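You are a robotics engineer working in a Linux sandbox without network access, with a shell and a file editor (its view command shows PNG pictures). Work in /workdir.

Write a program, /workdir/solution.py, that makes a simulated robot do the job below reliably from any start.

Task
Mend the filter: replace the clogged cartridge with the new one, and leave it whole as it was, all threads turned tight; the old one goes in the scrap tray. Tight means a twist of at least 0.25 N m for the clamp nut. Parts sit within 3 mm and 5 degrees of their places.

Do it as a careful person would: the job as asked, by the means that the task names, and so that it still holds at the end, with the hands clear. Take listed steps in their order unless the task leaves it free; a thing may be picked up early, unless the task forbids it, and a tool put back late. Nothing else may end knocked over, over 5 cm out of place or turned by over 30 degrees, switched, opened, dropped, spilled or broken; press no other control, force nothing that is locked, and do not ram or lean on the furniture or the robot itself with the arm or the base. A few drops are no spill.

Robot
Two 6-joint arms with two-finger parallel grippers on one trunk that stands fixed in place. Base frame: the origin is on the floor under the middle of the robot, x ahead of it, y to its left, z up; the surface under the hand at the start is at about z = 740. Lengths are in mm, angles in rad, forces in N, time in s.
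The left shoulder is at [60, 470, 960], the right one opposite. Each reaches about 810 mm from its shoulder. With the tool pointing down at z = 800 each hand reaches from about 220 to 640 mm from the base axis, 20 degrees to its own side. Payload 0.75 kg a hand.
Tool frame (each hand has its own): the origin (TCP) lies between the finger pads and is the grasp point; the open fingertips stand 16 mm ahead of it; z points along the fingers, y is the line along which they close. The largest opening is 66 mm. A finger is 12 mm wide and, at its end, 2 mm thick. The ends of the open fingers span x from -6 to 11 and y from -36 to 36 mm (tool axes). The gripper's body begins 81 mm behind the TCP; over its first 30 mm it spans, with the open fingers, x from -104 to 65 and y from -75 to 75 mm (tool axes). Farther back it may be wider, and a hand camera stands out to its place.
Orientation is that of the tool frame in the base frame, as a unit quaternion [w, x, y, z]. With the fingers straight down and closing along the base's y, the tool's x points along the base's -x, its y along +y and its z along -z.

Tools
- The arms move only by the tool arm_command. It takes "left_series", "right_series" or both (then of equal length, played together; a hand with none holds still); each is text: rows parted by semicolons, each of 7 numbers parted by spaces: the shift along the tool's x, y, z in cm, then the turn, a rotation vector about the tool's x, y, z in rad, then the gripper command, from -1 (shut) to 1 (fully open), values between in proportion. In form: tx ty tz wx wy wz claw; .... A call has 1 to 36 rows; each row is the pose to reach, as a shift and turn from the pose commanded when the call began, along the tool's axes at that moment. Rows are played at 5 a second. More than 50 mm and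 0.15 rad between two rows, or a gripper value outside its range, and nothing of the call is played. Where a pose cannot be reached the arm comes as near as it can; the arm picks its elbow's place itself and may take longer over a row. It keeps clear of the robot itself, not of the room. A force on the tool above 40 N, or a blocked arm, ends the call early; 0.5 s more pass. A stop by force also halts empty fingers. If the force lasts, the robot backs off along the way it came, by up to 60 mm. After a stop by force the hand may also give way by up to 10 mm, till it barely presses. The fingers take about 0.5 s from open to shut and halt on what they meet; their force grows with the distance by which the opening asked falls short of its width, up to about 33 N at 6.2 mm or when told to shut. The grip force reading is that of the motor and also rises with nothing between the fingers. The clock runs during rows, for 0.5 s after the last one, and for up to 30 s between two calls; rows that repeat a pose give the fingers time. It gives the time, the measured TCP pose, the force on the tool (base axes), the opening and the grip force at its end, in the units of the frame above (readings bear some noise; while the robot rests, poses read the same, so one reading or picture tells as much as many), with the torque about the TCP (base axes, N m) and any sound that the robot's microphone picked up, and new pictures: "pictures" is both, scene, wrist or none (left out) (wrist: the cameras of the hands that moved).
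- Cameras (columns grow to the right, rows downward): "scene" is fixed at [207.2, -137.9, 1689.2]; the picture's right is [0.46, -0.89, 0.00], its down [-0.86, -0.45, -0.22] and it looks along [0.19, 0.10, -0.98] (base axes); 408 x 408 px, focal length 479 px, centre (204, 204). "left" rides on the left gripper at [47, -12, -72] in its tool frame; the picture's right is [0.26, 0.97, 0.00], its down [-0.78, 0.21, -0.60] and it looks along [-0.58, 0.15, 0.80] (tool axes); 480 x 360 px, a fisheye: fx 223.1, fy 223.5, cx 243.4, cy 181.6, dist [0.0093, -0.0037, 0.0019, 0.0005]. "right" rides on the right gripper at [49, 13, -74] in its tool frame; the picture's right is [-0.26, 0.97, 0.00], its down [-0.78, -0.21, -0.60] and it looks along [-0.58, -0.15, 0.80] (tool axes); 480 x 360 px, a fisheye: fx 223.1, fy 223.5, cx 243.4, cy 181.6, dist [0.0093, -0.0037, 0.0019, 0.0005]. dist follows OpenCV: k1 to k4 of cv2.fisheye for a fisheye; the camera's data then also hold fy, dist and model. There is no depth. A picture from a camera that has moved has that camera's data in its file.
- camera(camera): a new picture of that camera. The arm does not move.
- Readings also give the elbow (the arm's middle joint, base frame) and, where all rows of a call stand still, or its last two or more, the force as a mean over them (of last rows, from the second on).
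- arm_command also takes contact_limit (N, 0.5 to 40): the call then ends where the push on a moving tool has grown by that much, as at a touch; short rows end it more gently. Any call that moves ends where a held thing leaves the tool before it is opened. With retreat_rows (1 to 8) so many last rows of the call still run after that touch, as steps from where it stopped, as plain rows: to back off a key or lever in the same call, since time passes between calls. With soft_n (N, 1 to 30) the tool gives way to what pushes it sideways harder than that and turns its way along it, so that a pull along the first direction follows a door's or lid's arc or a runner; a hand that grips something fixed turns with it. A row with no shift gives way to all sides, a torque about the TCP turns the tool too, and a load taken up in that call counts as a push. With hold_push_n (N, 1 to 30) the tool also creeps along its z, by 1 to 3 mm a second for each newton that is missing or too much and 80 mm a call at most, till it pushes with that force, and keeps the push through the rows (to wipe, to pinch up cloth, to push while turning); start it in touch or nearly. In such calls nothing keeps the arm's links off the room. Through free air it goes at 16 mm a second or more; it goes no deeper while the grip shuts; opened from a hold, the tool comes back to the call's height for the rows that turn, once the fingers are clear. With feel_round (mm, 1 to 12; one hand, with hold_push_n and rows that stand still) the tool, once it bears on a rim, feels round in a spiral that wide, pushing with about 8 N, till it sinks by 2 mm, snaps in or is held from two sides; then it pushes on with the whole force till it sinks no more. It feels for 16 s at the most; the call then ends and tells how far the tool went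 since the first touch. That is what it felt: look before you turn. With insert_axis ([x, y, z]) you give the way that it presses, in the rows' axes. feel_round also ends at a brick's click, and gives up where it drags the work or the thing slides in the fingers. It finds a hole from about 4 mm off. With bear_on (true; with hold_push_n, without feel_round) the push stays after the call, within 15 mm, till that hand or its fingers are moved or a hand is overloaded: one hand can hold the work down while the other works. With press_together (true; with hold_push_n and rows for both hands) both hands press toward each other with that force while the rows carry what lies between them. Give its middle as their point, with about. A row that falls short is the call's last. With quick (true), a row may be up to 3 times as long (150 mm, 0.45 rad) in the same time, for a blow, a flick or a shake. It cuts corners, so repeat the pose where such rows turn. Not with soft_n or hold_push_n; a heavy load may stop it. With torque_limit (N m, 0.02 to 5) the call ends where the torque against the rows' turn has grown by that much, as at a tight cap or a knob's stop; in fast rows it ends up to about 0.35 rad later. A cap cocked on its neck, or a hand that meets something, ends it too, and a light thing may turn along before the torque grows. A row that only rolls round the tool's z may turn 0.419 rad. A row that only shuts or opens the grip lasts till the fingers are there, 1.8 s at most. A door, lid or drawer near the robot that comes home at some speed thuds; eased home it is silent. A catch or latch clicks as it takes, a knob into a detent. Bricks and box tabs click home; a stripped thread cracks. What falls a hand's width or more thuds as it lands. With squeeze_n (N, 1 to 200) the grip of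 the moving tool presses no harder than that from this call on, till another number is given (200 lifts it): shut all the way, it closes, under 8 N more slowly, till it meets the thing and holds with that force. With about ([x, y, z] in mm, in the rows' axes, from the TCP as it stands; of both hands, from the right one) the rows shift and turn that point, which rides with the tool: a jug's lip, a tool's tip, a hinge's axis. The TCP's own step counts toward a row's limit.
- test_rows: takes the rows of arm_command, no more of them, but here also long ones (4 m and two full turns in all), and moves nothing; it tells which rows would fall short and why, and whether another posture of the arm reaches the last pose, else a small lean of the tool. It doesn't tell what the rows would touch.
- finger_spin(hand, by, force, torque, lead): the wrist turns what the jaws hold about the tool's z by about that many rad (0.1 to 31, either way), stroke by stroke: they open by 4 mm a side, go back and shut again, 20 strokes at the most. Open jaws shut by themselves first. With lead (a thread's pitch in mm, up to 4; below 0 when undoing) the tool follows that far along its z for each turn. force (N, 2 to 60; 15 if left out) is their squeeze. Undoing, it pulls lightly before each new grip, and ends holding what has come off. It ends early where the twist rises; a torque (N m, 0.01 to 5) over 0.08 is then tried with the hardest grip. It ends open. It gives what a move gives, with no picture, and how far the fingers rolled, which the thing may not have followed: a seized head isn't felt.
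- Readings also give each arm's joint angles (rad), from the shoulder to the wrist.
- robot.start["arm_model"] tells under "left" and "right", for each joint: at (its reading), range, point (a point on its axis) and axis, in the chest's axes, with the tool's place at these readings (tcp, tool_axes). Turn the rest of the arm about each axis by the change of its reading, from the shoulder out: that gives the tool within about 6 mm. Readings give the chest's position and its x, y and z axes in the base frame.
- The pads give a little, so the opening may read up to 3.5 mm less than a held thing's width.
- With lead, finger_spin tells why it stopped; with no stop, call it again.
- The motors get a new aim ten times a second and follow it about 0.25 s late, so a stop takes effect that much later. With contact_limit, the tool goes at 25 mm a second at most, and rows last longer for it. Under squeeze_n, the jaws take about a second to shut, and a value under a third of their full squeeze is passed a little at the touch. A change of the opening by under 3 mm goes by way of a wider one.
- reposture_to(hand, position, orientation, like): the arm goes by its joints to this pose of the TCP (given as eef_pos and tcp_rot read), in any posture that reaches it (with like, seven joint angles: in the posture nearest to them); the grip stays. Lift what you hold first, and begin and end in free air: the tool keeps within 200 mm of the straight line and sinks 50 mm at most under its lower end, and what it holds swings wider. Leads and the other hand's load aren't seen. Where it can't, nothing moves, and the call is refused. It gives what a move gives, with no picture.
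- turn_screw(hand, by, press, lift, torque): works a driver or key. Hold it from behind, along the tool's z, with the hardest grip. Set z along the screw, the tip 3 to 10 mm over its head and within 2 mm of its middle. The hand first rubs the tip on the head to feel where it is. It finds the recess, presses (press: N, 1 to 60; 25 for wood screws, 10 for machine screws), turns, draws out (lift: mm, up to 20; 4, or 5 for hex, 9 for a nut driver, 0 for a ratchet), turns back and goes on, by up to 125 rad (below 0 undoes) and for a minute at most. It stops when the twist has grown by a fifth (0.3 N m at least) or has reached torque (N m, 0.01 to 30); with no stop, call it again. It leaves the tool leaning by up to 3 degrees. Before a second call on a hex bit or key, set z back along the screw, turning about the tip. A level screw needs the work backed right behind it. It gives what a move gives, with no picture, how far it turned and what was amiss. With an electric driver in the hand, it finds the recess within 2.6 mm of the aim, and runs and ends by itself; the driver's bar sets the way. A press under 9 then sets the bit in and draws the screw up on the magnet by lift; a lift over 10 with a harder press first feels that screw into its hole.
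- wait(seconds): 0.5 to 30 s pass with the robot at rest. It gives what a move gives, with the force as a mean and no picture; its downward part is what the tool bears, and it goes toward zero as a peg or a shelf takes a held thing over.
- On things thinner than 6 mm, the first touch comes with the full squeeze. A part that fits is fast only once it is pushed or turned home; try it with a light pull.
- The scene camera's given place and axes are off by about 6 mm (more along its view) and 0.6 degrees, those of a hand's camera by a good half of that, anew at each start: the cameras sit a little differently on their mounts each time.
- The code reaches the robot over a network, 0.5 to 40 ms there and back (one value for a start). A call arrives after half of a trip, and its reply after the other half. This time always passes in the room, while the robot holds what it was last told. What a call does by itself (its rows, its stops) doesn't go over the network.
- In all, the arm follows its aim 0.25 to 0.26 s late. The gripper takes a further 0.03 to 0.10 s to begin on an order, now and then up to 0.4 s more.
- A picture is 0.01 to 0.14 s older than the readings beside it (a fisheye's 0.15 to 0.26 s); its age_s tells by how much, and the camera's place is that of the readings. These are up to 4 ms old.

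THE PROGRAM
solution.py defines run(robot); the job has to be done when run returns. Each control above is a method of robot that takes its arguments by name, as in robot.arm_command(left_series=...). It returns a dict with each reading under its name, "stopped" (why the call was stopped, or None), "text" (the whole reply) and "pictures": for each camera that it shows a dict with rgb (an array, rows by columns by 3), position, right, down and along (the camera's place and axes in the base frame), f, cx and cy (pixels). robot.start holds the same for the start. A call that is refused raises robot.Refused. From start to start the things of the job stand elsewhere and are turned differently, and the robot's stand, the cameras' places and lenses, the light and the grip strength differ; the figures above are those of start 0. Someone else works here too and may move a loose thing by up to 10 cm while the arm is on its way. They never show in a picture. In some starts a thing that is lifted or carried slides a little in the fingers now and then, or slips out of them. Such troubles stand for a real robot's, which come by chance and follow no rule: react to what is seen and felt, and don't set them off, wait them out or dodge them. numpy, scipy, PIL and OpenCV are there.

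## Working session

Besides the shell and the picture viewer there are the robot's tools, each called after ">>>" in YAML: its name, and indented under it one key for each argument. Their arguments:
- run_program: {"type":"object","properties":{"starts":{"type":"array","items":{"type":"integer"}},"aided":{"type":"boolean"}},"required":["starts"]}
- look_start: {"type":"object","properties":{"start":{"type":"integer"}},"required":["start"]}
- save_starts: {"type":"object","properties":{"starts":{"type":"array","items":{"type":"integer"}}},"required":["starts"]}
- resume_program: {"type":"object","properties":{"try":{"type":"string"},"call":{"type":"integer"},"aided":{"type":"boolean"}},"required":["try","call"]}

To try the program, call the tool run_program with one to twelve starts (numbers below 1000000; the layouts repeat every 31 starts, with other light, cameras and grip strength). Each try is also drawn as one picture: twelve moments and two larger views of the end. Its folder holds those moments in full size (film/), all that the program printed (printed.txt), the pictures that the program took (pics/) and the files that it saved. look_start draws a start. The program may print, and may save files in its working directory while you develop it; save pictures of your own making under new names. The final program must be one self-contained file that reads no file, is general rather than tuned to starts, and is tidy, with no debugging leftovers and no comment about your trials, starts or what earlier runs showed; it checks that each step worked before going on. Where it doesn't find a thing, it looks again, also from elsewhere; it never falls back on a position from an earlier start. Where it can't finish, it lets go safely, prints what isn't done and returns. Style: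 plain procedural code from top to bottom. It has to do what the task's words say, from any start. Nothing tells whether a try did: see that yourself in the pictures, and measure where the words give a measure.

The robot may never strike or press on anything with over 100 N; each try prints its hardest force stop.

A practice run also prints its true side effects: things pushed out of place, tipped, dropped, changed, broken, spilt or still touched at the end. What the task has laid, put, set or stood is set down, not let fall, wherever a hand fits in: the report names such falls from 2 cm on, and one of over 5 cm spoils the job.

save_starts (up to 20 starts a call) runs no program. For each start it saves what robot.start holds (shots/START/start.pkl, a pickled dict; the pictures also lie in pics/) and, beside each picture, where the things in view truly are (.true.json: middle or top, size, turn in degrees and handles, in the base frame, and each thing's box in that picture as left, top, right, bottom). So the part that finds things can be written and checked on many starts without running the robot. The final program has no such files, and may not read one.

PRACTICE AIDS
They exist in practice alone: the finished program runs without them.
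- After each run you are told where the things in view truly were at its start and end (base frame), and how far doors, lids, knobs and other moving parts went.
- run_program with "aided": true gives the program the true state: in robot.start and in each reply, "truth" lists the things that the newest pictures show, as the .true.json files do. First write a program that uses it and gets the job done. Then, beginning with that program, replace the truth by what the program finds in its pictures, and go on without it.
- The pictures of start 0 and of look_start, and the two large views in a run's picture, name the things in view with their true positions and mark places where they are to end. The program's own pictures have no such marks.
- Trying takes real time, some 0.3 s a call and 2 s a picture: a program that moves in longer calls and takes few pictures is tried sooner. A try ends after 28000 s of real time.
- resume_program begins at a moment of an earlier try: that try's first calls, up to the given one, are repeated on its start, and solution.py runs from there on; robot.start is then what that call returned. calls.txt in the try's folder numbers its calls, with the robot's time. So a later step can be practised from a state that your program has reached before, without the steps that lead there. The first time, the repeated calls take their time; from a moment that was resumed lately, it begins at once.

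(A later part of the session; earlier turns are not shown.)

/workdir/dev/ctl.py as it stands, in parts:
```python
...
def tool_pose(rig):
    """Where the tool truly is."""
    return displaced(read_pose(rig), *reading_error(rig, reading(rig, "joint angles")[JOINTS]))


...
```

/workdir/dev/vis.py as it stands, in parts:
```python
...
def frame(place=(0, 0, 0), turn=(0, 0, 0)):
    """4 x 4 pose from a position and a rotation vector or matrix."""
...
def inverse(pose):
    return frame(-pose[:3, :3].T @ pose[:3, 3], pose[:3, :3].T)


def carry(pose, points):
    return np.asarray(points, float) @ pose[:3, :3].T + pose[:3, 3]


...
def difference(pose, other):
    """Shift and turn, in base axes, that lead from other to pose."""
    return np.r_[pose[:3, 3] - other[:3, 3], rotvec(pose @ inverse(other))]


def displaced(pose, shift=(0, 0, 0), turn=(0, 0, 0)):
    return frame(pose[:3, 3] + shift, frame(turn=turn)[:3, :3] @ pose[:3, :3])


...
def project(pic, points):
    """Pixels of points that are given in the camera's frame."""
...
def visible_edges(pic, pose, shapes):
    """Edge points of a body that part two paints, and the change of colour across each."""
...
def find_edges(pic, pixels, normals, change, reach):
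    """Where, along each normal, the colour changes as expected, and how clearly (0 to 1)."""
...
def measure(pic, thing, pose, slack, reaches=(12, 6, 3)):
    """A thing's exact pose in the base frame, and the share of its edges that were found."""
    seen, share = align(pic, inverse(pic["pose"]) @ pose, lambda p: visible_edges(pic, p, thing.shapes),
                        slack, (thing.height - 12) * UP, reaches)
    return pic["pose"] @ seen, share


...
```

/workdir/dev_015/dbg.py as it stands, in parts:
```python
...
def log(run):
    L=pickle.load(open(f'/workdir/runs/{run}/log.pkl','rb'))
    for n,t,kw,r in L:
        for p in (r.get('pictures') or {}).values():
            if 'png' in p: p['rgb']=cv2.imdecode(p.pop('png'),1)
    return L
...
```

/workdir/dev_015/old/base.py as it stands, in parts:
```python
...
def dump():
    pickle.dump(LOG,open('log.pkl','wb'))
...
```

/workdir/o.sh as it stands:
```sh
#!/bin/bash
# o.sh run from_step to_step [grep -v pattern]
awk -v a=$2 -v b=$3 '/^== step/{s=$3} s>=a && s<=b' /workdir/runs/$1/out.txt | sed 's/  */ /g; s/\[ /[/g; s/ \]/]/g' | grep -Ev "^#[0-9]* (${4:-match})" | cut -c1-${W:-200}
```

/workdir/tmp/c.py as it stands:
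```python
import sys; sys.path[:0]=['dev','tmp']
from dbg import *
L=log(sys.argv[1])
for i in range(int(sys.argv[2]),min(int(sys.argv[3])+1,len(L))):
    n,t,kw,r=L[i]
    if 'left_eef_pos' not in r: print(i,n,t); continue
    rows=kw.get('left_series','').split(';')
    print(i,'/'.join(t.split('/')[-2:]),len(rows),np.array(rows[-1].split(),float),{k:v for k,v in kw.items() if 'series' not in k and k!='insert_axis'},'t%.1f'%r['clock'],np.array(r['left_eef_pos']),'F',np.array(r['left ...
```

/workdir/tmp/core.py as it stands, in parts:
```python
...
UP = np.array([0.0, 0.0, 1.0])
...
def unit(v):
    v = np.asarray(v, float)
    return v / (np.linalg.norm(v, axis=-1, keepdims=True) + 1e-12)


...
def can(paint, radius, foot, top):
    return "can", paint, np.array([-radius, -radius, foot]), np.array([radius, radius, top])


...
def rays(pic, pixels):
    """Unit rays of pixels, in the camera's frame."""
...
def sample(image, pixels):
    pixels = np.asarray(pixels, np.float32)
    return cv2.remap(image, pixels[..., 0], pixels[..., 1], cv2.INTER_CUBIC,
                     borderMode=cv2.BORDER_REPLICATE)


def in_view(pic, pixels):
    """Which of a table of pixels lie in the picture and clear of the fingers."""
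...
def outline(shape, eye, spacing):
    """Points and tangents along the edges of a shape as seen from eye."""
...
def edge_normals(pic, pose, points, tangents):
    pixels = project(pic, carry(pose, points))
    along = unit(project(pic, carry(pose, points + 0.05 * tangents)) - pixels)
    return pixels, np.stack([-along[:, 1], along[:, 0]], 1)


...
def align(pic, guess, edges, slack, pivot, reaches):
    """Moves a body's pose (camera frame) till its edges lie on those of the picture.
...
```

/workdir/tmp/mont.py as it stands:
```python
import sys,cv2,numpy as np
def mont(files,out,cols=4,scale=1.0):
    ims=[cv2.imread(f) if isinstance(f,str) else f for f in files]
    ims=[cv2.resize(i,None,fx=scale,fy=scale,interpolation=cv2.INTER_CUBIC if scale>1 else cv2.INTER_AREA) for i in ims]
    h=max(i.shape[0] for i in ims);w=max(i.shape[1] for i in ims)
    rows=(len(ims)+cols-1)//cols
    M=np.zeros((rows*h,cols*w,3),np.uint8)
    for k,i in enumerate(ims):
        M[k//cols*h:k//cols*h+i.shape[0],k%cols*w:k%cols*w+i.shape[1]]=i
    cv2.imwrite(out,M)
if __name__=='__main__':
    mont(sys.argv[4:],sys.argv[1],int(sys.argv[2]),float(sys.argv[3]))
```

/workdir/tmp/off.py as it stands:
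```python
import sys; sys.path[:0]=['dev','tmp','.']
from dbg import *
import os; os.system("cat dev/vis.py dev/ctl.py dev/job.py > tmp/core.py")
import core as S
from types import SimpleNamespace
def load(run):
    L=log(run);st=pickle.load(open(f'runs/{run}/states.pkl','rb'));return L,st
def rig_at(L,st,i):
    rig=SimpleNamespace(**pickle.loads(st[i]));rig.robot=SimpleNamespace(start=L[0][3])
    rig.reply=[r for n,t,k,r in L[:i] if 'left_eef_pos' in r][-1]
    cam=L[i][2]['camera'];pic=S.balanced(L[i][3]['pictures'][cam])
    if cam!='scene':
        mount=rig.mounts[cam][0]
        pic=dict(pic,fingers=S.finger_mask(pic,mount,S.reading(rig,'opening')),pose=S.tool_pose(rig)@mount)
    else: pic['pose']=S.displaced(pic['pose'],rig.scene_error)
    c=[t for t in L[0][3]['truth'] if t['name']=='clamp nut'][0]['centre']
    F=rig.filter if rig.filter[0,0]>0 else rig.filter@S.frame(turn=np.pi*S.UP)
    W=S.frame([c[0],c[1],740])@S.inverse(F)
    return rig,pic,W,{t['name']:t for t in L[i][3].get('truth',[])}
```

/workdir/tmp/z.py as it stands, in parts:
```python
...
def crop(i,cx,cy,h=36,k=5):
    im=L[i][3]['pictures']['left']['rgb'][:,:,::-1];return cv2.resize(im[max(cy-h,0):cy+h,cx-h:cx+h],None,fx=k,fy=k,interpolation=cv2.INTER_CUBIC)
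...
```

```bash
cd /workdir; for s in 41 40 39 34 32 35 37 38 42 62 64 67; do echo "--- $s $(grep -h 'ease_down t\|press_down t\|put_on_rod t\| wrench ' runs/017_start$s/out.txt | sed 's/  */ /g; s/ *\]/]/g' | awk '{printf "%s:%s ", substr($2,1,2), $NF}' | tr -d ']')"; done; ./o.sh 017_start64 6 6 "match|settle|close_on"
```

```text
--- 41 ea:121. pu:49.4 ea:49.2 pr:38.9 pr:38.4 pu:42.3 ea:122.8 pu:123.9 wr:0.59 
--- 40 ea:119.6 pu:48.6 ea:46.5 pu:39.2 ea:123.6 pu:124.1 wr:0.49 
--- 39 ea:119.6 pu:48.7 ea:45.9 pu:42. ea:123.5 pu:123.5 wr:0.60 
--- 34 ea:122.1 pu:48.2 ea:48.9 pu:41.5 ea:128. pr:122.9 pu:123.3 wr:0.50 
--- 32 ea:120.8 pu:48.6 ea:49.1 pu:38.5 ea:124.9 pu:125.5 wr:0.53 
--- 35 ea:119.5 pu:48.8 ea:46.7 pu:38.6 ea:123.6 pu:123.3 wr:0.59 
--- 37 ea:121.5 pu:48.3 ea:49.2 pu:42.4 ea:123.4 pu:124.4 wr:0.48 
--- 38 ea:121.4 pu:48.8 ea:49.1 pu:39.4 ea:123.5 pu:123.6 wr:0.44 
--- 42 ea:120.4 pu:48.8 ea:46.9 pu:39.1 ea:123.8 pu:124.2 wr:0.51 
--- 62 ea:120. pu:49.3 ea:49.4 pr:40.8 pr:40.7 pu:41. ea:123.1 pu:123.2 wr:0.56 
--- 64 ea:121.2 pu:49. ea:47.5 pu:40.5 ea:128. pr:123. pu:126. wr:0.54 
--- 67 ea:120.7 pu:48.9 ea:48.8 pu:38.9 ea:125. pu:123.6 wr:0.53 
== step 6 fit_nut call 228 t 276.8
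#228 plan_grip lean 0.00 twist 0.00 stretch 425 cost 1
#233 measure 1.00 moved [-0.1 0.5 -0.2 0. 0. -0.] clamp nut at [312.3 128.5 753.8] ax [0. -0.] err [0.3 -0.5 -0.2] tilt 0
#238 measure 0.02 moved [-0.4 -0.1 -0. -0. -0. -0.] clamp nut at [287.9 147.9 753.8] ax [-0. 0.] err [14.9 -12.1 -0.2] tilt 0
Trying again: the clamp nut is not where it was.
#244 search 0.86 clamp nut at [273.1 160. 754.] ax [0. 0.] err [0.1 -0. 0.] tilt 0
#244 plan_grip lean 0.00 twist 0.80 stretch 376 cost 5
#248 measure 0.91 moved [-1.9 -0. 0. -0. 0. -0.] clamp nut at [273. 159.9 754.] ax [0. 0.] err [0. -0.1 0.] tilt 0
#253 measure 0.96 moved [-0. -0.2 -0.6 -0.1 0.1 0.] clamp nut at [273. 159.7 753.5] ax [0.1 0.1] err [0. -0.3 -0.5] tilt 0
#259 measure 0.97 moved [-1.5 1.1 0.6 -0.1 -0.7 0.] clamp nut at [464.1 109.4 921.8] ax [-0.8 0.9] err [0.1 0.4 -0.2] tilt 1
#259 check_hold [1.3 0.1 22.9] [0.5 -0.4]
#268 ease_down t318 tcp [468.3 108.6 891.] ax [0.3 -0.6] op 36.9 F [4.7 -3.2 9.9] foot [2.4 -0.9 128.]
 #269 put_on_rod/press_down/push row 3: it sank and bears again, or is held from two sides ['the left tool went since the first touch: [-2.1, 0.7, -5.1]'] t326 tcp [465.9 109.2 885.9] ax [0.2 -1.3] op
#269 press_down t326 tcp [465.9 109.2 885.9] ax [0.2 -1.3] op 36.9 F [0.9 -0.4 0.9] foot [-0. -0.5 123.]
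 #270 lower_to/move/push row 2: touch t327 tcp [465.8 109.3 886.] ax [0.1 -1.2] op 36.9 F [-3.4 3.1 -4.] foot [-0.2 -0.3 123.]
#270 lower_to t327 tcp [465.8 109.3 886.] ax [0.1 -1.2] op 36.9 F [-3.4 3.1 -4.] foot [-0.2 -0.3 123.]
#272 measure 0.99 moved [0.4 -0.3 0.3 0.7 0.6 -0.] clamp nut at [464.7 110.1 880.] ax [0.1 0.5] err [-0.3 0.1 -0.] tilt 0
#272 check_hold [1.2 0.2 22.7] [-0.3 -0.5]
#272 put_on_rod t328 tcp [465.6 109.5 888.7] ax [-0.1 -1.1] op 36.9 F [-5.1 5.8 -0.9] foot [-0.3 0. 126.]
 #307 transfer/screw_on/roll row 21: the torque grew by the amount asked t411 tcp [464.4 110.4 878.2] ax [-0.2 0.1] op 35.9 F [4.3 -2.6 3.] foot [-0.7 0.5 115.2]
#316 wrench n=5 0.54
#318 let_go t422 tcp [465.1 111.4 915.4] ax [-0.9 1.] op 65.9 F [0.4 -0.5 -1.9]
Done: the filter is whole and tight, and the clogged cartridge is in the tray.
```

```bash
cd /workdir; python3 tmp/c.py 017_start41 140 146; python3 tmp/c.py 017_start41 151 157; python3 - <<'E'
import sys; sys.path[:0]=['dev','tmp']
from dbg import *
L=log('017_start41')
for i in (143,144): print(L[i][3]['text'][:600].split('left_eef')[0], L[i][3]['stopped'], [k for k in L[i][3] if not k.startswith(('left','right'))],L[i][3]['left_grasp_force'])
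E
```

```text
140 close_on/set_fingers 3 [ 0.  0.  0.  0.  0.  0. -1.] {} t186.0 [462.   63.5 837.6] F [-0.2  0.2  1.7] T [0.13 0.02 0.06] op 35.9 j7 -0.02 
141 move/push 3 [-1.27 -0.04 -2.27 -0.   -0.   -0.   -1.  ] {} t187.1 [462.1  64.5 848.1] F [ 5.1 -4.6 -6.1] T [-0.26 -0.26  0.04] op 35.9 j7 -0.03 
142 move/push 3 [-1.29 -0.12 -2.24 -0.   -0.02 -0.   -1.  ] {} t188.3 [460.1  67.1 872. ] F [ 0.   0.5 -2.5] T [-0.06 -0.02 -0.04] op 37.1 j7 -0.01 
143 move/push 3 [-1.57 -0.12 -2.09  0.01 -0.02 -0.01 -1.  ] {} t189.4 [459.1  67.1 873. ] F [ 15.9 -15.5 -27.8] T [ 0.22 -0.06 -0.03] op 7.5 j7 -0.01 
144 transfer/set_fingers 3 [0. 0. 0. 0. 0. 0. 1.] {} t190.0 [460.4  66.9 877.7] F [ 0.  -0.2  0.5] T [ 0.02  0.05 -0.04] op 7.9 j7 -0.01 stopped in row 1 (left hand): the force 
145 move/push 3 [-2.28 -0.05 -4.26 -0.    0.   -0.    1.  ] {} t191.1 [457.4  68.8 907.5] F [-0.3 -0.7 -2.7] T [-0.06 -0.01 -0.02] op 65.8 j7 -0.01 
146 move/push 1 [-0.82 -0.02 -1.67 -0.    0.   -0.    1.  ] {} t191.8 [457.2  68.7 925.5] F [-0.4  0.7 -1.9] T [-0.06 -0.02 -0.02] op 65.8 j7 -0.01 
151 close_on/set_fingers 3 [ 0.  0.  0.  0.  0.  0. -1.] {} t198.5 [462.4  63.3 841.1] F [-1.   1.2  3.2] T [-0.04 -0.04  0.07] op 36.1 j7 -0.05 
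152 move/push 3 [-1.27 -0.04 -2.27 -0.    0.   -0.   -1.  ] {} t199.7 [461.8  65.1 851.1] F [ 7.  -7.  -5.5] T [-0.25 -0.27  0.04] op 36.1 j7 -0.05 
153 move/push 3 [-1.38 -0.12 -2.2  -0.   -0.02 -0.   -1.  ] {} t200.8 [461.7  64.6 876.2] F [ 3.6 -3.4 -2.5] T [-0.09 -0.02 -0.02] op 36.1 j7 -0.03 
154 move/push 3 [-1.38 -0.06 -2.2   0.   -0.01  0.   -1.  ] {} t201.9 [461.6  64.8 898.2] F [ 1.9 -1.5 -4.7] T [-0.12 -0.09 -0.01] op 36.1 j7 -0.03 
155 move/push 3 [-1.4  -0.05 -2.19  0.   -0.01 -0.   -1.  ] {} t203.1 [460.9  64.8 922.6] F [-0.8  0.  -3.7] T [-0.01 -0.07 -0.04] op 36.1 j7 -0.03 
156 move/push 3 [-1.47  0.   -2.15  0.   -0.01 -0.   -1.  ] {} t204.3 [462.7  62.8 949.6] F [ 0.6 -1.6 -1.9] T [0.09 0.03 0.  ] op 36.1 j7 -0.02 
157 move/push 5 [ -7.05 -13.39   4.21   0.09  -0.02   0.17  -1.  ] {} t205.8 [426.8 -89.2 966.3] F [-6.2  9.  -3.2] T [ 0.03 -0.06 -0.02] op 36.2 j7 0.01 
clock: 189.4
 None ['stopped', 'text', 'clock', 'chest position', 'chest axes', 'truth', 'pictures'] 32.8
clock: 190.0
 stopped in row 1 (left hand): the force on the tool passed its limit at 48 N (the readings are from after the stop); the commanded pose is now the measured one ['stopped', 'text', 'clock', 'chest position', 'chest axes', 'stops so far', 'stopped in row 1 (left hand)', 'truth', 'pictures'] 0.1
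```

```bash
cd /workdir; for r in runs/01[457]_*; do grep -h -B1 ' check_hold ' $r/out.txt | grep measure | sed 's/[][]/ /g' | awk -v r=$r '{m=sqrt($5*$5+$6*$6+$7*$7); a=sqrt($8*$8+$9*$9); if(m>3.5||a>2.5||$3<0.55) print r,$0}' | sed 's/  */ /g; s/runs.//' ; done
```

```text
014_start0 #206 measure 0.47 moved -3. 2. 3.8 -1.5 -1.1 -0. dome at 412.1 7.5 950.7 ax -1.6 2. err -1.9 1.5 5.7 tilt 1
014_start0 #220 measure 0.43 moved 2. -1.2 -3. 1.9 1.2 0. dome at 413.1 12.3 918.6 ax -0.2 -1. err 0.1 0.3 1.6 tilt 3
014_start0 #240 measure 0.36 moved 1.1 -0.4 0.6 1.3 0.6 -0. dome at 430.1 15. 916.3 ax 0. 0.7 err 0.1 -0. 5.3 tilt 5
014_start0 #263 measure 0.33 moved 0.6 -0.2 3. 1.5 1. -0. dome at 427.3 14. 920.5 ax 0.7 0.2 err -0.7 0. 7.5 tilt 7
014_start0 #282 measure 0.58 moved 0.4 0.1 0.4 2.2 1.3 0. dome at 284.5 129.5 840.3 ax 0.6 -1.3 err -1.5 0.5 4.3 tilt 4
014_start2 #195 measure 0.44 moved -0.2 0.2 -0.4 0.3 0.1 0. dome at 466.4 106.6 937.1 ax -0.8 0.2 err 0.4 -0.4 -1.9 tilt 1
015_start1 #184 measure 0.46 moved -0.1 0.1 0.4 -0.1 -0.1 -0. dome at 416.5 110.9 946.2 ax -1.3 0.4 err 0.5 -1.1 -1.8 tilt 1
015_start11 #194 measure 0.49 moved -0.2 0.2 0.2 -0.1 0.2 -0. dome at 412.7 56.3 945.8 ax -0.2 1.1 err -0.3 0.3 -2.2 tilt 1
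015_start31 #189 measure 0.47 moved -1.4 1.1 2. -0.8 -0.9 0. dome at 417.1 7.9 940.6 ax -1.1 1.5 err -0.9 0.9 1.6 tilt 1
015_start33 #189 measure 0.46 moved -0.2 0.1 -0.8 0.2 0.1 0. dome at 465.3 108.6 946.9 ax -1.3 0.2 err 0.3 -0.4 -2.1 tilt 2
015_start36 #109 measure 0.55 moved 1.8 -2.2 -2.9 1.5 1.1 0. dome at 272.1 114.8 839.5 ax 0.1 -0.6 err 0.1 -1.2 -2.5 tilt 1
015_start36 #184 measure 0.50 moved -0.5 0.4 0.2 -0.1 -0.5 0. dome at 411.8 107.1 945.8 ax -0.7 1.1 err -0.2 0.1 -2.2 tilt 1
015_start6 #92 measure 0.90 moved 1.4 -1.3 0.3 -1.7 -2.3 -0. clamp nut at 394.1 216.8 816. ax -3.1 2.2 err 0.1 -0.2 -1. tilt 6
015_start6 #171 measure 0.95 moved -0.9 0.8 -5.3 -0.5 -0.7 -0. new cartridge at 411.9 57.4 917.1 ax -0.6 0.1 err -0.1 0.4 1.1 tilt 0
015_start6 #206 measure 0.46 moved 1.5 -1.1 -0.6 1.4 0.6 -0. dome at 415.9 56.7 937.2 ax 0.7 -0.9 err 1.9 -0.3 -2.8 tilt 0
015_start8 #187 measure 0.44 moved -2.2 1.6 3.1 -0.7 -1. 0. dome at 467.3 61.8 938.4 ax -1.1 1.1 err -0.7 0.8 2.4 tilt 0
015_start8 #212 measure 0.46 moved -0.7 0.1 4.1 -1.2 0.4 -0.1 dome at 470.5 55.7 927. ax -2.4 3.6 err 0.5 -2.3 3. tilt 2
015_start9 #206 measure 0.66 moved 0.8 -0.5 0. 2.3 1.7 0. dome at 415. 61.1 917. ax 0.5 -1. err 1. 0.1 -1. tilt 3
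015_start9 #230 measure 0.67 moved 0.3 -0.4 0.3 1.9 2.1 -0. dome at 422. 57.7 922.2 ax 0.6 -0.4 err 1. -0.3 -0.8 tilt 2
017_start32 #198 measure 0.39 moved -0.9 0.5 3.3 -0.5 -0.7 -0. dome at 416.6 108.8 945.3 ax -1.7 0.7 err -0.4 -0.2 0.3 tilt 1
017_start32 #243 measure 0.96 moved 0.8 -0.8 -0.6 3.3 3.1 0. clamp nut at 415.9 109.2 879.4 ax 2.9 -3.1 err 0.9 0.2 -0.6 tilt 6
017_start34 #123 measure 0.54 moved -0.8 1. 1.3 -1. -0.9 -0. dome at 290.3 118.2 879.4 ax -1.7 1.8 err -0.7 0.2 1.4 tilt 2
017_start34 #147 measure 0.89 moved 2. -3.2 -0.2 0. -0. 0. clogged cartridge at 378.5 -101.4 835.3 ax -0.6 -0.2 err 0.5 -2.4 -0.7 tilt 2
017_start35 #143 measure 0.97 moved 2. -3.3 0.9 -0.4 -0.5 -0. clogged cartridge at 388. -113.5 842.7 ax -1. 0.7 err 1. -1.5 -0.3 tilt 2
017_start35 #232 measure 0.50 moved 0.7 -0.5 -3.2 0.6 0.7 0. dome at 415.4 61. 813.4 ax 0.9 -0.9 err 0.4 0. -4.6 tilt 0
017_start38 #196 measure 0.52 moved -0.4 0.2 0.3 0. 0. 0. dome at 467.7 112.2 942.2 ax -0.9 0.3 err -0.3 0.2 -1.8 tilt 1
017_start39 #116 measure 0.51 moved 0.3 -0.2 -0.9 0.2 0.5 -0. dome at 412.3 191. 875.9 ax -0.7 0.9 err 1.3 1. -2.1 tilt 1
017_start39 #196 measure 0.45 moved -0.4 0.3 -0.9 0. -0.2 0. dome at 467.4 59.3 932.1 ax -0.2 0.2 err -0.6 0.3 -1.9 tilt 0
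017_start41 #121 measure 0.51 moved -1.9 0.6 2.2 -0.3 -1.2 0. dome at 607. 199.6 872.8 ax -1.6 0.5 err 0. 0.6 2.8 tilt 1
017_start41 #221 measure 0.46 moved -0.8 0.5 1.2 -0.5 -0.8 -0. dome at 463.5 59. 947.2 ax -2.1 0.6 err -0.5 -0. -0.8 tilt 1
017_start42 #196 measure 0.48 moved -0.3 0.2 0.1 -0.1 0. -0. dome at 413. 57.1 945.4 ax -0.3 1. err -0. 0.1 -1.6 tilt 1
017_start62 #117 measure 0.53 moved 0.5 -0.5 0.1 -0. 0.2 -0. dome at 284.4 63.4 879.1 ax -0.4 1.4 err -0.6 -0.6 0.1 tilt 2
017_start62 #205 measure 0.36 moved -1.3 0.6 2.9 -0.3 -0.7 0. dome at 415.5 6.7 940.1 ax -1. 1. err -0.5 0.7 4.1 tilt 1
017_start64 #208 measure 0.46 moved 0. 0. -0.2 -0.2 -0.2 -0. dome at 467. 110.2 946.9 ax -1.7 0.4 err 0. 0.2 -2.1 tilt 2
017_start67 #118 measure 0.42 moved 0.9 0.5 1. -0. 1. -0. dome at 455.1 253.8 878.4 ax -0.3 0.7 err 1.1 -0.2 1.4 tilt 2
017_start67 #204 measure 0.50 moved -0.5 0.1 0.5 -0.1 0.2 -0. dome at 416. 108.2 943.3 ax -1.1 0.5 err -0. 0.2 -1.7 tilt 1
```

```bash
cd /workdir; cat > tmp/t3.py <<'E'
from off import *
import glob
for r in sorted(glob.glob('runs/01[457]_*')):
    L=pickle.load(open(r+'/log.pkl','rb'));prev=None
    for i,(n,t,kw,x) in enumerate(L):
        if 'left_opening' not in x: continue
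        if 'left_series' in kw: claw=float(kw['left_series'].split()[-1])
        elif i==0: claw=1
        if claw<-0.9 and x['left_grasp_force']<15: print(r,i,t.split('/')[-4:],x['left_opening'],x['left_grasp_force'],x['left_eef_pos'])
E
python3 tmp/t3.py
cat >> tmp/off.py <<'E'
def overlay(pic,thing,pose,k=2,crop=(130,40,370,280),gain=1):
    im=cv2.resize(np.uint8(np.clip((pic['colour'][:,:,::-1]-128)*gain+128,0,255)),None,fx=k,fy=k,interpolation=cv2.INTER_CUBIC)
    P,px,n,ch=S.visible_edges(pic,S.inverse(pic['pose'])@pose,thing.shapes)
    f,c=S.find_edges(pic,px,n,ch,3)
    for a,b,cc in zip(px,f,c):
        cv2.circle(im,tuple(np.round((a+.5)*k-.5).astype(int)),1,(0,255,0) if np.hypot(*(a-b))<1.2 and cc>.2 else (0,0,255),-1)
    return im[crop[1]*k:crop[3]*k,crop[0]*k:crop[2]*k]
E
cat > tmp/t4.py <<'E'
from off import *
ims=[]
for r,i in (('017_start67',118),('017_start62',205),('017_start32',198),('017_start41',121),('017_start35',232),('017_start64',208)):
    L,st=load(r);rig,pic,W,tr=rig_at(L,st,i)
    ims.append(overlay(pic,S.DOME,S.tool_pose(rig)@rig.hold,gain=2))
mont(ims,'tmp/a.png',3,1)
E
python3 tmp/t4.py
```

```text
runs/017_start34 89 ['travel', 'rise', 'move', 'push'] 37.1 0.4 [411.7, 59.6, 929.4]
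runs/017_start41 142 ['pick_off_rod', 'draw_off_rod', 'move', 'push'] 37.1 0.0 [460.1, 67.1, 872.0]
```

View /workdir/tmp/a.png

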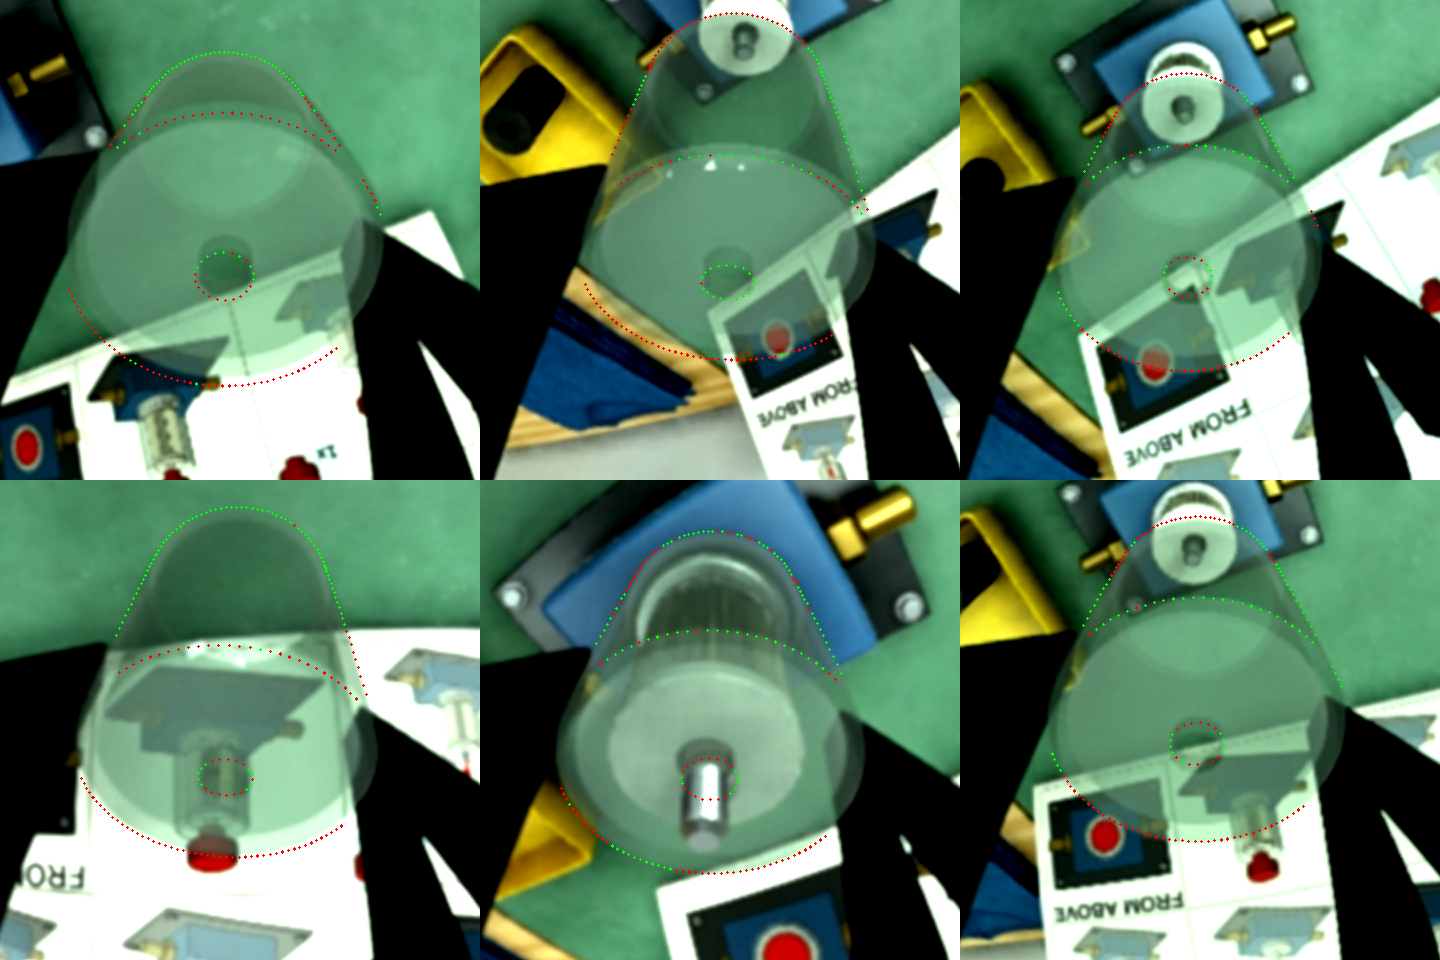

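```bash
cd /workdir; cat > tmp/t4.py <<'E'
from off import *
ims=[]
for r in ('017_start40','017_start35'):
    L,st=load(r);i=[i for i in st if 'fit_dome' in L[i][1] and 'look_at' in L[i][1]][-1]
    rig,pic,W,tr=rig_at(L,st,i)
    P=S.inverse(W)@S.frame(np.array(tr['filter dome']['centre'])-[0,0,38])
    Q,sh=S.measure(pic,S.DOME,P,S.STANDING);print(sh,S.difference(Q,P))
    k=4;im=cv2.resize(np.uint8(np.clip((pic['colour'][:,:,::-1]-[125,140,115])*4+128,0,255)),None,fx=k,fy=k,interpolation=cv2.INTER_CUBIC)
    a=np.linspace(0,6.28,24)
    for rad,z,c in ((29,76,(0,0,255)),(29,0,(0,255,255)),(5,76,(0,0,255)),(5,73,(255,0,0))):
        for p in S.project(pic,S.carry(S.inverse(pic['pose'])@P,np.stack([rad*np.cos(a),rad*np.sin(a),0*a+z],1))): cv2.circle(im,tuple(np.round((p+.5)*k-.5).astype(int)),2,c,-1)
    ims.append(im[40*k:250*k,150*k:340*k])
mont(ims,'tmp/a.png',2,1)
E
python3 tmp/t4.py
```

```text
0.8659003831417624 [ 1.44 -0.01 -1.65 -0.   -0.01  0.  ]
0.6690391459074733 [ 0.49  0.14 -2.07  0.   -0.    0.  ]
```

View /workdir/tmp/a.png

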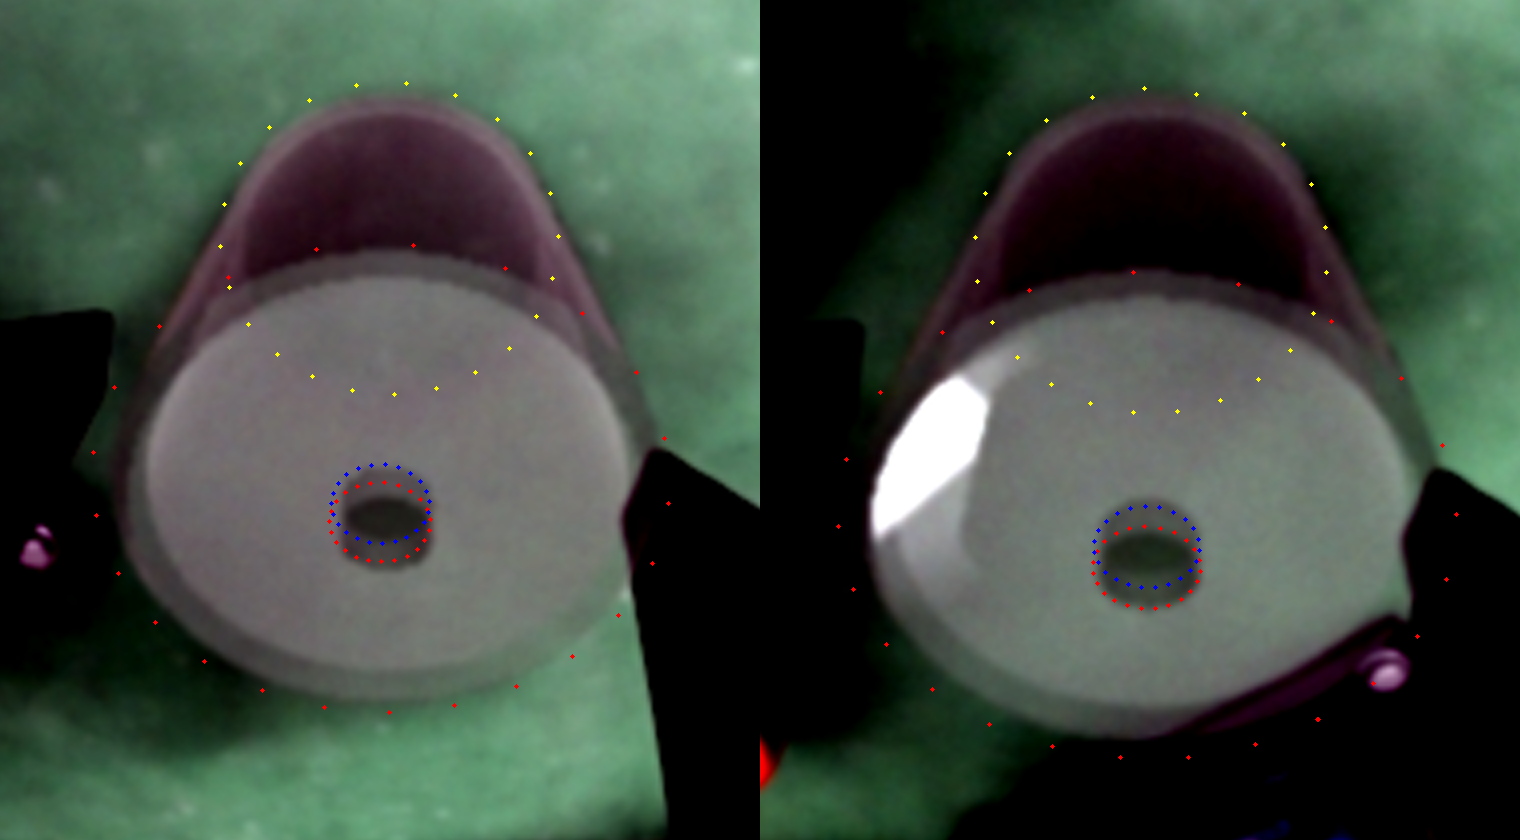

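```bash
cd /workdir; cat > tmp/mkdome.py <<'E'
from off import *
import glob
D=[]
for r in sorted(glob.glob('runs/01[457]_*')):
    r=r[5:]
    try: L,st=load(r)
    except Exception as e: continue
    for i in st:
        if '_dome' in L[i][1] and L[i][2]['camera']=='left':
            rig,pic,W,tr=rig_at(L,st,i)
            if 'filter dome' not in tr: continue
            t=tr['filter dome']
            D.append(dict(run=r,i=i,what=L[i][1],pic=pic,tool=S.tool_pose(rig),hold=rig.hold if rig.held else None,c=S.carry(S.inverse(W),t['centre']),tilt=t['tilt'],filter=rig.filter))
print(len(D),t);pickle.dump(D,open('tmp/dome.pkl','wb'))
E
python3 tmp/mkdome.py
cat > tmp/gl.py <<'E'
from off import *
from core import *
G=dict(R=28.,ri=25.5,zi=72.,rh=5.,zt=76.,z0=0.)
T=dict(aF=.12,F=np.array([190,200,200.]),aW=.12,W=np.array([110,115,120.]))
def layers(pic,pose,G):
    cans=[can(0,G['R'],G['z0'],G['zt']),can(0,G['ri'],G['z0'],G['zi']),can(0,G['rh'],G['zi'],G['zt'])]
    eye=inverse(pose)[:3,3]
    parts=[outline(s,eye,4*np.linalg.norm(eye-s[3][2]*UP)/pic['f']) for s in cans]
    points,tangents=(np.concatenate(p) for p in zip(*parts))
    pixels,normals=edge_normals(pic,pose,points,tangents)
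    probes=pixels[:,None]+np.array([-.15,.15])[:,None]*normals[:,None]
    d=rays(pic,probes)@pose[:3,:3]
    def rad(z): return np.linalg.norm(eye[:2]+d[...,:2]*((z-eye[2])/d[...,2])[...,None],axis=-1)
    flats=sum(1*((rad(z)>a)&(rad(z)<b)) for a,b,z in ((G['rh'],G['R'],G['zt']),(G['rh'],G['ri'],G['zi']),(G['ri'],G['R'],G['z0'])))
    sq=(d[...,:2]**2).sum(-1);mid=-(d[...,:2]@eye[:2])/sq;walls=0
    for _,_,lo,hi in cans:
        sp=mid**2-(eye[:2]@eye[:2]-hi[0]**2)/sq
        for s in(-1,1):
            z=eye[2]+d[...,2]*(mid+s*np.sqrt(np.maximum(sp,0)));walls=walls+1*((sp>0)&(z>lo[2])&(z<hi[2]))
    keep=in_view(pic,pixels[:,None]+np.array([-3,3])[:,None]*normals[:,None]).all(1)
    return [a[keep] for a in (points,pixels,normals,np.diff(flats),np.diff(walls))]
def gedges(pic,pose,G=G,T=T):
    P,px,n,df,dw=layers(pic,pose,G)
    C=sample(pic['colour'],px[None])[0]
    ch=df*T['aF']*(T['F']-C)+dw*T['aW']*(T['W']-C)
    k=np.linalg.norm(ch,axis=1)>6
    return P[k],px[k],n[k],ch[k]
def gmeasure(pic,pose,slack,reaches=(4,3,2)):
    s,sh=align(pic,inverse(pic['pose'])@pose,lambda p:gedges(pic,p),slack,64*UP,reaches)
    return pic['pose']@s,sh
D=pickle.load(open('tmp/dome.pkl','rb'))
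if __name__=='__main__':
  near=[d for d in D if d['hold'] is None and 'look_at' in d['what'] and np.linalg.norm(d['c']-d['pic']['pose'][:3,3])<140]
  for it in range(4):
    res={};errs=[];X=[];Y=[]
    for d in near:
        pic=d['pic'];P0=frame(d['c']-38*UP);Q,sh=gmeasure(pic,P0,[1,1,.1,.003,.003,.001]);errs.append([*difference(Q,P0)[:3],sh])
        pose=inverse(pic['pose'])@Q;eye=inverse(pose)[:3,3]
        P,px,n,ch=gedges(pic,pose);f,c=find_edges(pic,px,n,ch,2.5)
        ro=unit(P*[1,1,0]);sl=((project(pic,carry(pose,P+.1*ro))-px)*n).sum(1)*10
        e=((f-px)*n).sum(1)/sl;side=ro@unit(eye*[1,1,0])
        for p,ee,cc,s in zip(P,e,c,side):
            r=np.hypot(*p[:2]);nm=min(('R','ri','rh'),key=lambda k:abs(G[k]-r));z=[k for k in('zt','zi','z0') if abs(G[k]-p[2])<.01] or ['line']
            res.setdefault((nm,z[0],'near' if s>.5 else 'far' if s<-.5 else 'side'),[]).append(ee if cc>.5 else np.nan)
    if it==0:
      for k in sorted(res): v=np.array(res[k]);print(k,len(v),'found %.2f dr %.2f +- %.2f'%(np.mean(~np.isnan(v)),np.nanmedian(v),np.nanstd(v)))
      print(np.mean(errs,0),np.std(errs,0),len(errs));break
E
python3 tmp/gl.py
```

```text
148 {'name': 'filter dome', 'centre': [415.0, 111.0, 818.0], 'size': [58.0, 58.0, 76.0], 'yaw': -90.0, 'tilt': 0, 'foot_top_z': [780.0, 856.0]}
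('R', 'line', 'near') 311 found 0.99 dr -0.13 +- 0.35
('R', 'line', 'side') 114 found 0.98 dr -0.03 +- 0.35
('R', 'z0', 'far') 975 found 0.01 dr -0.18 +- 1.05
('R', 'z0', 'near') 980 found 0.63 dr -0.03 +- 0.62
('R', 'z0', 'side') 979 found 0.47 dr 0.35 +- 0.71
('R', 'zi', 'near') 3 found 0.67 dr -0.06 +- 0.06
('R', 'zt', 'far') 974 found 0.58 dr -1.03 +- 0.94
('R', 'zt', 'near') 944 found 0.50 dr 0.12 +- 0.54
('R', 'zt', 'side') 538 found 0.52 dr -0.48 +- 0.67
('rh', 'zi', 'far') 174 found 0.92 dr -0.61 +- 0.59
('rh', 'zi', 'near') 174 found 0.99 dr 0.09 +- 0.49
('rh', 'zi', 'side') 180 found 1.00 dr -0.18 +- 0.39
('rh', 'zt', 'far') 174 found 0.98 dr 0.07 +- 0.52
('rh', 'zt', 'near') 174 found 0.86 dr -0.36 +- 0.46
('rh', 'zt', 'side') 180 found 0.98 dr -0.31 +- 0.30
('ri', 'line', 'near') 43 found 0.81 dr -0.50 +- 0.32
('ri', 'line', 'side') 252 found 0.55 dr -0.56 +- 0.32
('ri', 'z0', 'far') 855 found 0.35 dr 0.12 +- 0.80
('ri', 'z0', 'near') 861 found 0.97 dr -0.79 +- 0.47
('ri', 'z0', 'side') 859 found 0.87 dr -0.30 +- 0.43
('ri', 'zi', 'far') 835 found 0.87 dr -0.81 +- 0.60
('ri', 'zi', 'near') 857 found 0.86 dr -0.04 +- 0.31
('ri', 'zi', 'side') 650 found 0.82 dr -0.31 +- 0.42
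[ 0.23 -0.25 -0.04  0.45] [0.67 0.77 0.03 0.07] 26
```

```bash
cd /workdir; sed -i 's/^G=dict.*/G=dict(R=27.7,ri=25.,zi=71.6,rh=4.75,zt=75.8,z0=0.)/' tmp/gl.py; cat > tmp/gl2.py <<'E'
from gl import *
rows={}
for d in D:
    if d['hold'] is None: continue
    pic=d['pic'];P0=d['tool']@d['hold'];P0=displaced(P0,d['c']-carry(P0,38*UP))
    Q,sh=gmeasure(pic,P0,[1,1,.5,.01,.02,.001])
    P,px,n,df,dw=layers(pic,inverse(pic['pose'])@Q,G)
    C=sample(pic['colour'],px[None])[0];dl=(sample(pic['colour'],(px+1.5*n)[None])-sample(pic['colour'],(px-1.5*n)[None]))[0]
    for p,a,b,c,e in zip(P,df[:,0],dw[:,0],C,dl):
        s=1 if (a,b)>(0,0) else -1
        r=np.hypot(*p[:2]);nm=min(('R','ri','rh'),key=lambda k:abs(G[k]-r));z=[k for k in('zt','zi','z0') if abs(G[k]-p[2])<.01] or ['line']
        rows.setdefault((int(s*a),int(s*b),nm,z[0]),[]).append([*c,*(s*e)])
for k in sorted(rows):
    v=np.array(rows[k])
    if len(v)<100: continue
    A=np.c_[np.tile(np.eye(3),(len(v),1)),-v[:,:3].ravel()];y=v[:,3:].ravel();w=np.ones(len(y))
    for _ in range(10):
        x=np.linalg.lstsq(A*w[:,None],y*w,rcond=None)[0];w=1/np.sqrt(1+((A@x-y)/4)**2)
    print(k,len(v),'alpha %.3f'%x[3],'tint',x[:3]/x[3],'median',np.median(v[:,3:],0),'mad %.1f'%np.median(abs(A@x-y)))
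E
python3 tmp/gl2.py
```

```text
(0, 2, 'R', 'line') 2214 alpha 0.564 tint [112.   127.55 114.72] median [7.55 2.73 3.57] mad 6.7
(0, 2, 'ri', 'line') 2161 alpha 0.292 tint [ 87.78 102.96  91.59] median [-2.56 -4.46 -3.72] mad 4.4
(1, -1, 'R', 'z0') 5202 alpha -0.016 tint [  1.47 -43.75 -11.17] median [1.85 2.96 2.25] mad 1.7
(1, -1, 'R', 'zt') 2010 alpha -0.001 tint [-354.96 -507.55 -372.76] median [0.53 0.85 0.59] mad 2.2
(1, -1, 'rh', 'zi') 741 alpha 0.108 tint [189.66 225.65 206.3 ] median [8.7  9.79 9.38] mad 2.3
(1, -1, 'rh', 'zt') 830 alpha 0.065 tint [277.67 318.72 299.66] median [10.57 11.3  11.37] mad 5.3
(1, -1, 'ri', 'line') 142 alpha 0.095 tint [196.13 227.91 208.62] median [8.98 9.83 9.33] mad 2.2
(1, -1, 'ri', 'z0') 2649 alpha 0.038 tint [323.16 379.8  358.25] median [8.04 9.36 8.95] mad 1.7
(1, -1, 'ri', 'zi') 2084 alpha 0.004 tint [2858.37 3221.37 3075.39] median [10.61 11.99 11.39] mad 3.4
(1, 1, 'R', 'line') 142 alpha 0.814 tint [118.59 136.63 124.82] median [11.52  7.32  6.89] mad 5.6
(1, 1, 'R', 'z0') 2925 alpha 0.582 tint [120.8  135.34 120.36] median [8.46 3.44 0.31] mad 6.1
(1, 1, 'R', 'zt') 3413 alpha 0.324 tint [104.94 129.19 115.72] median [ 1.29 -0.18  2.61] mad 5.5
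(1, 1, 'rh', 'zi') 676 alpha 0.289 tint [112.86 133.42 120.09] median [3.69 1.79 3.31] mad 5.8
(1, 1, 'rh', 'zt') 593 alpha 0.476 tint [118.56 142.78 127.7 ] median [6.43 4.96 6.36] mad 4.1
(1, 1, 'ri', 'z0') 4413 alpha 0.131 tint [113.32 127.01 118.33] median [-0.17 -1.67 -0.7 ] mad 2.5
(1, 1, 'ri', 'zi') 3335 alpha 0.564 tint [118.57 144.16 128.39] median [5.35 4.79 6.15] mad 3.1
```

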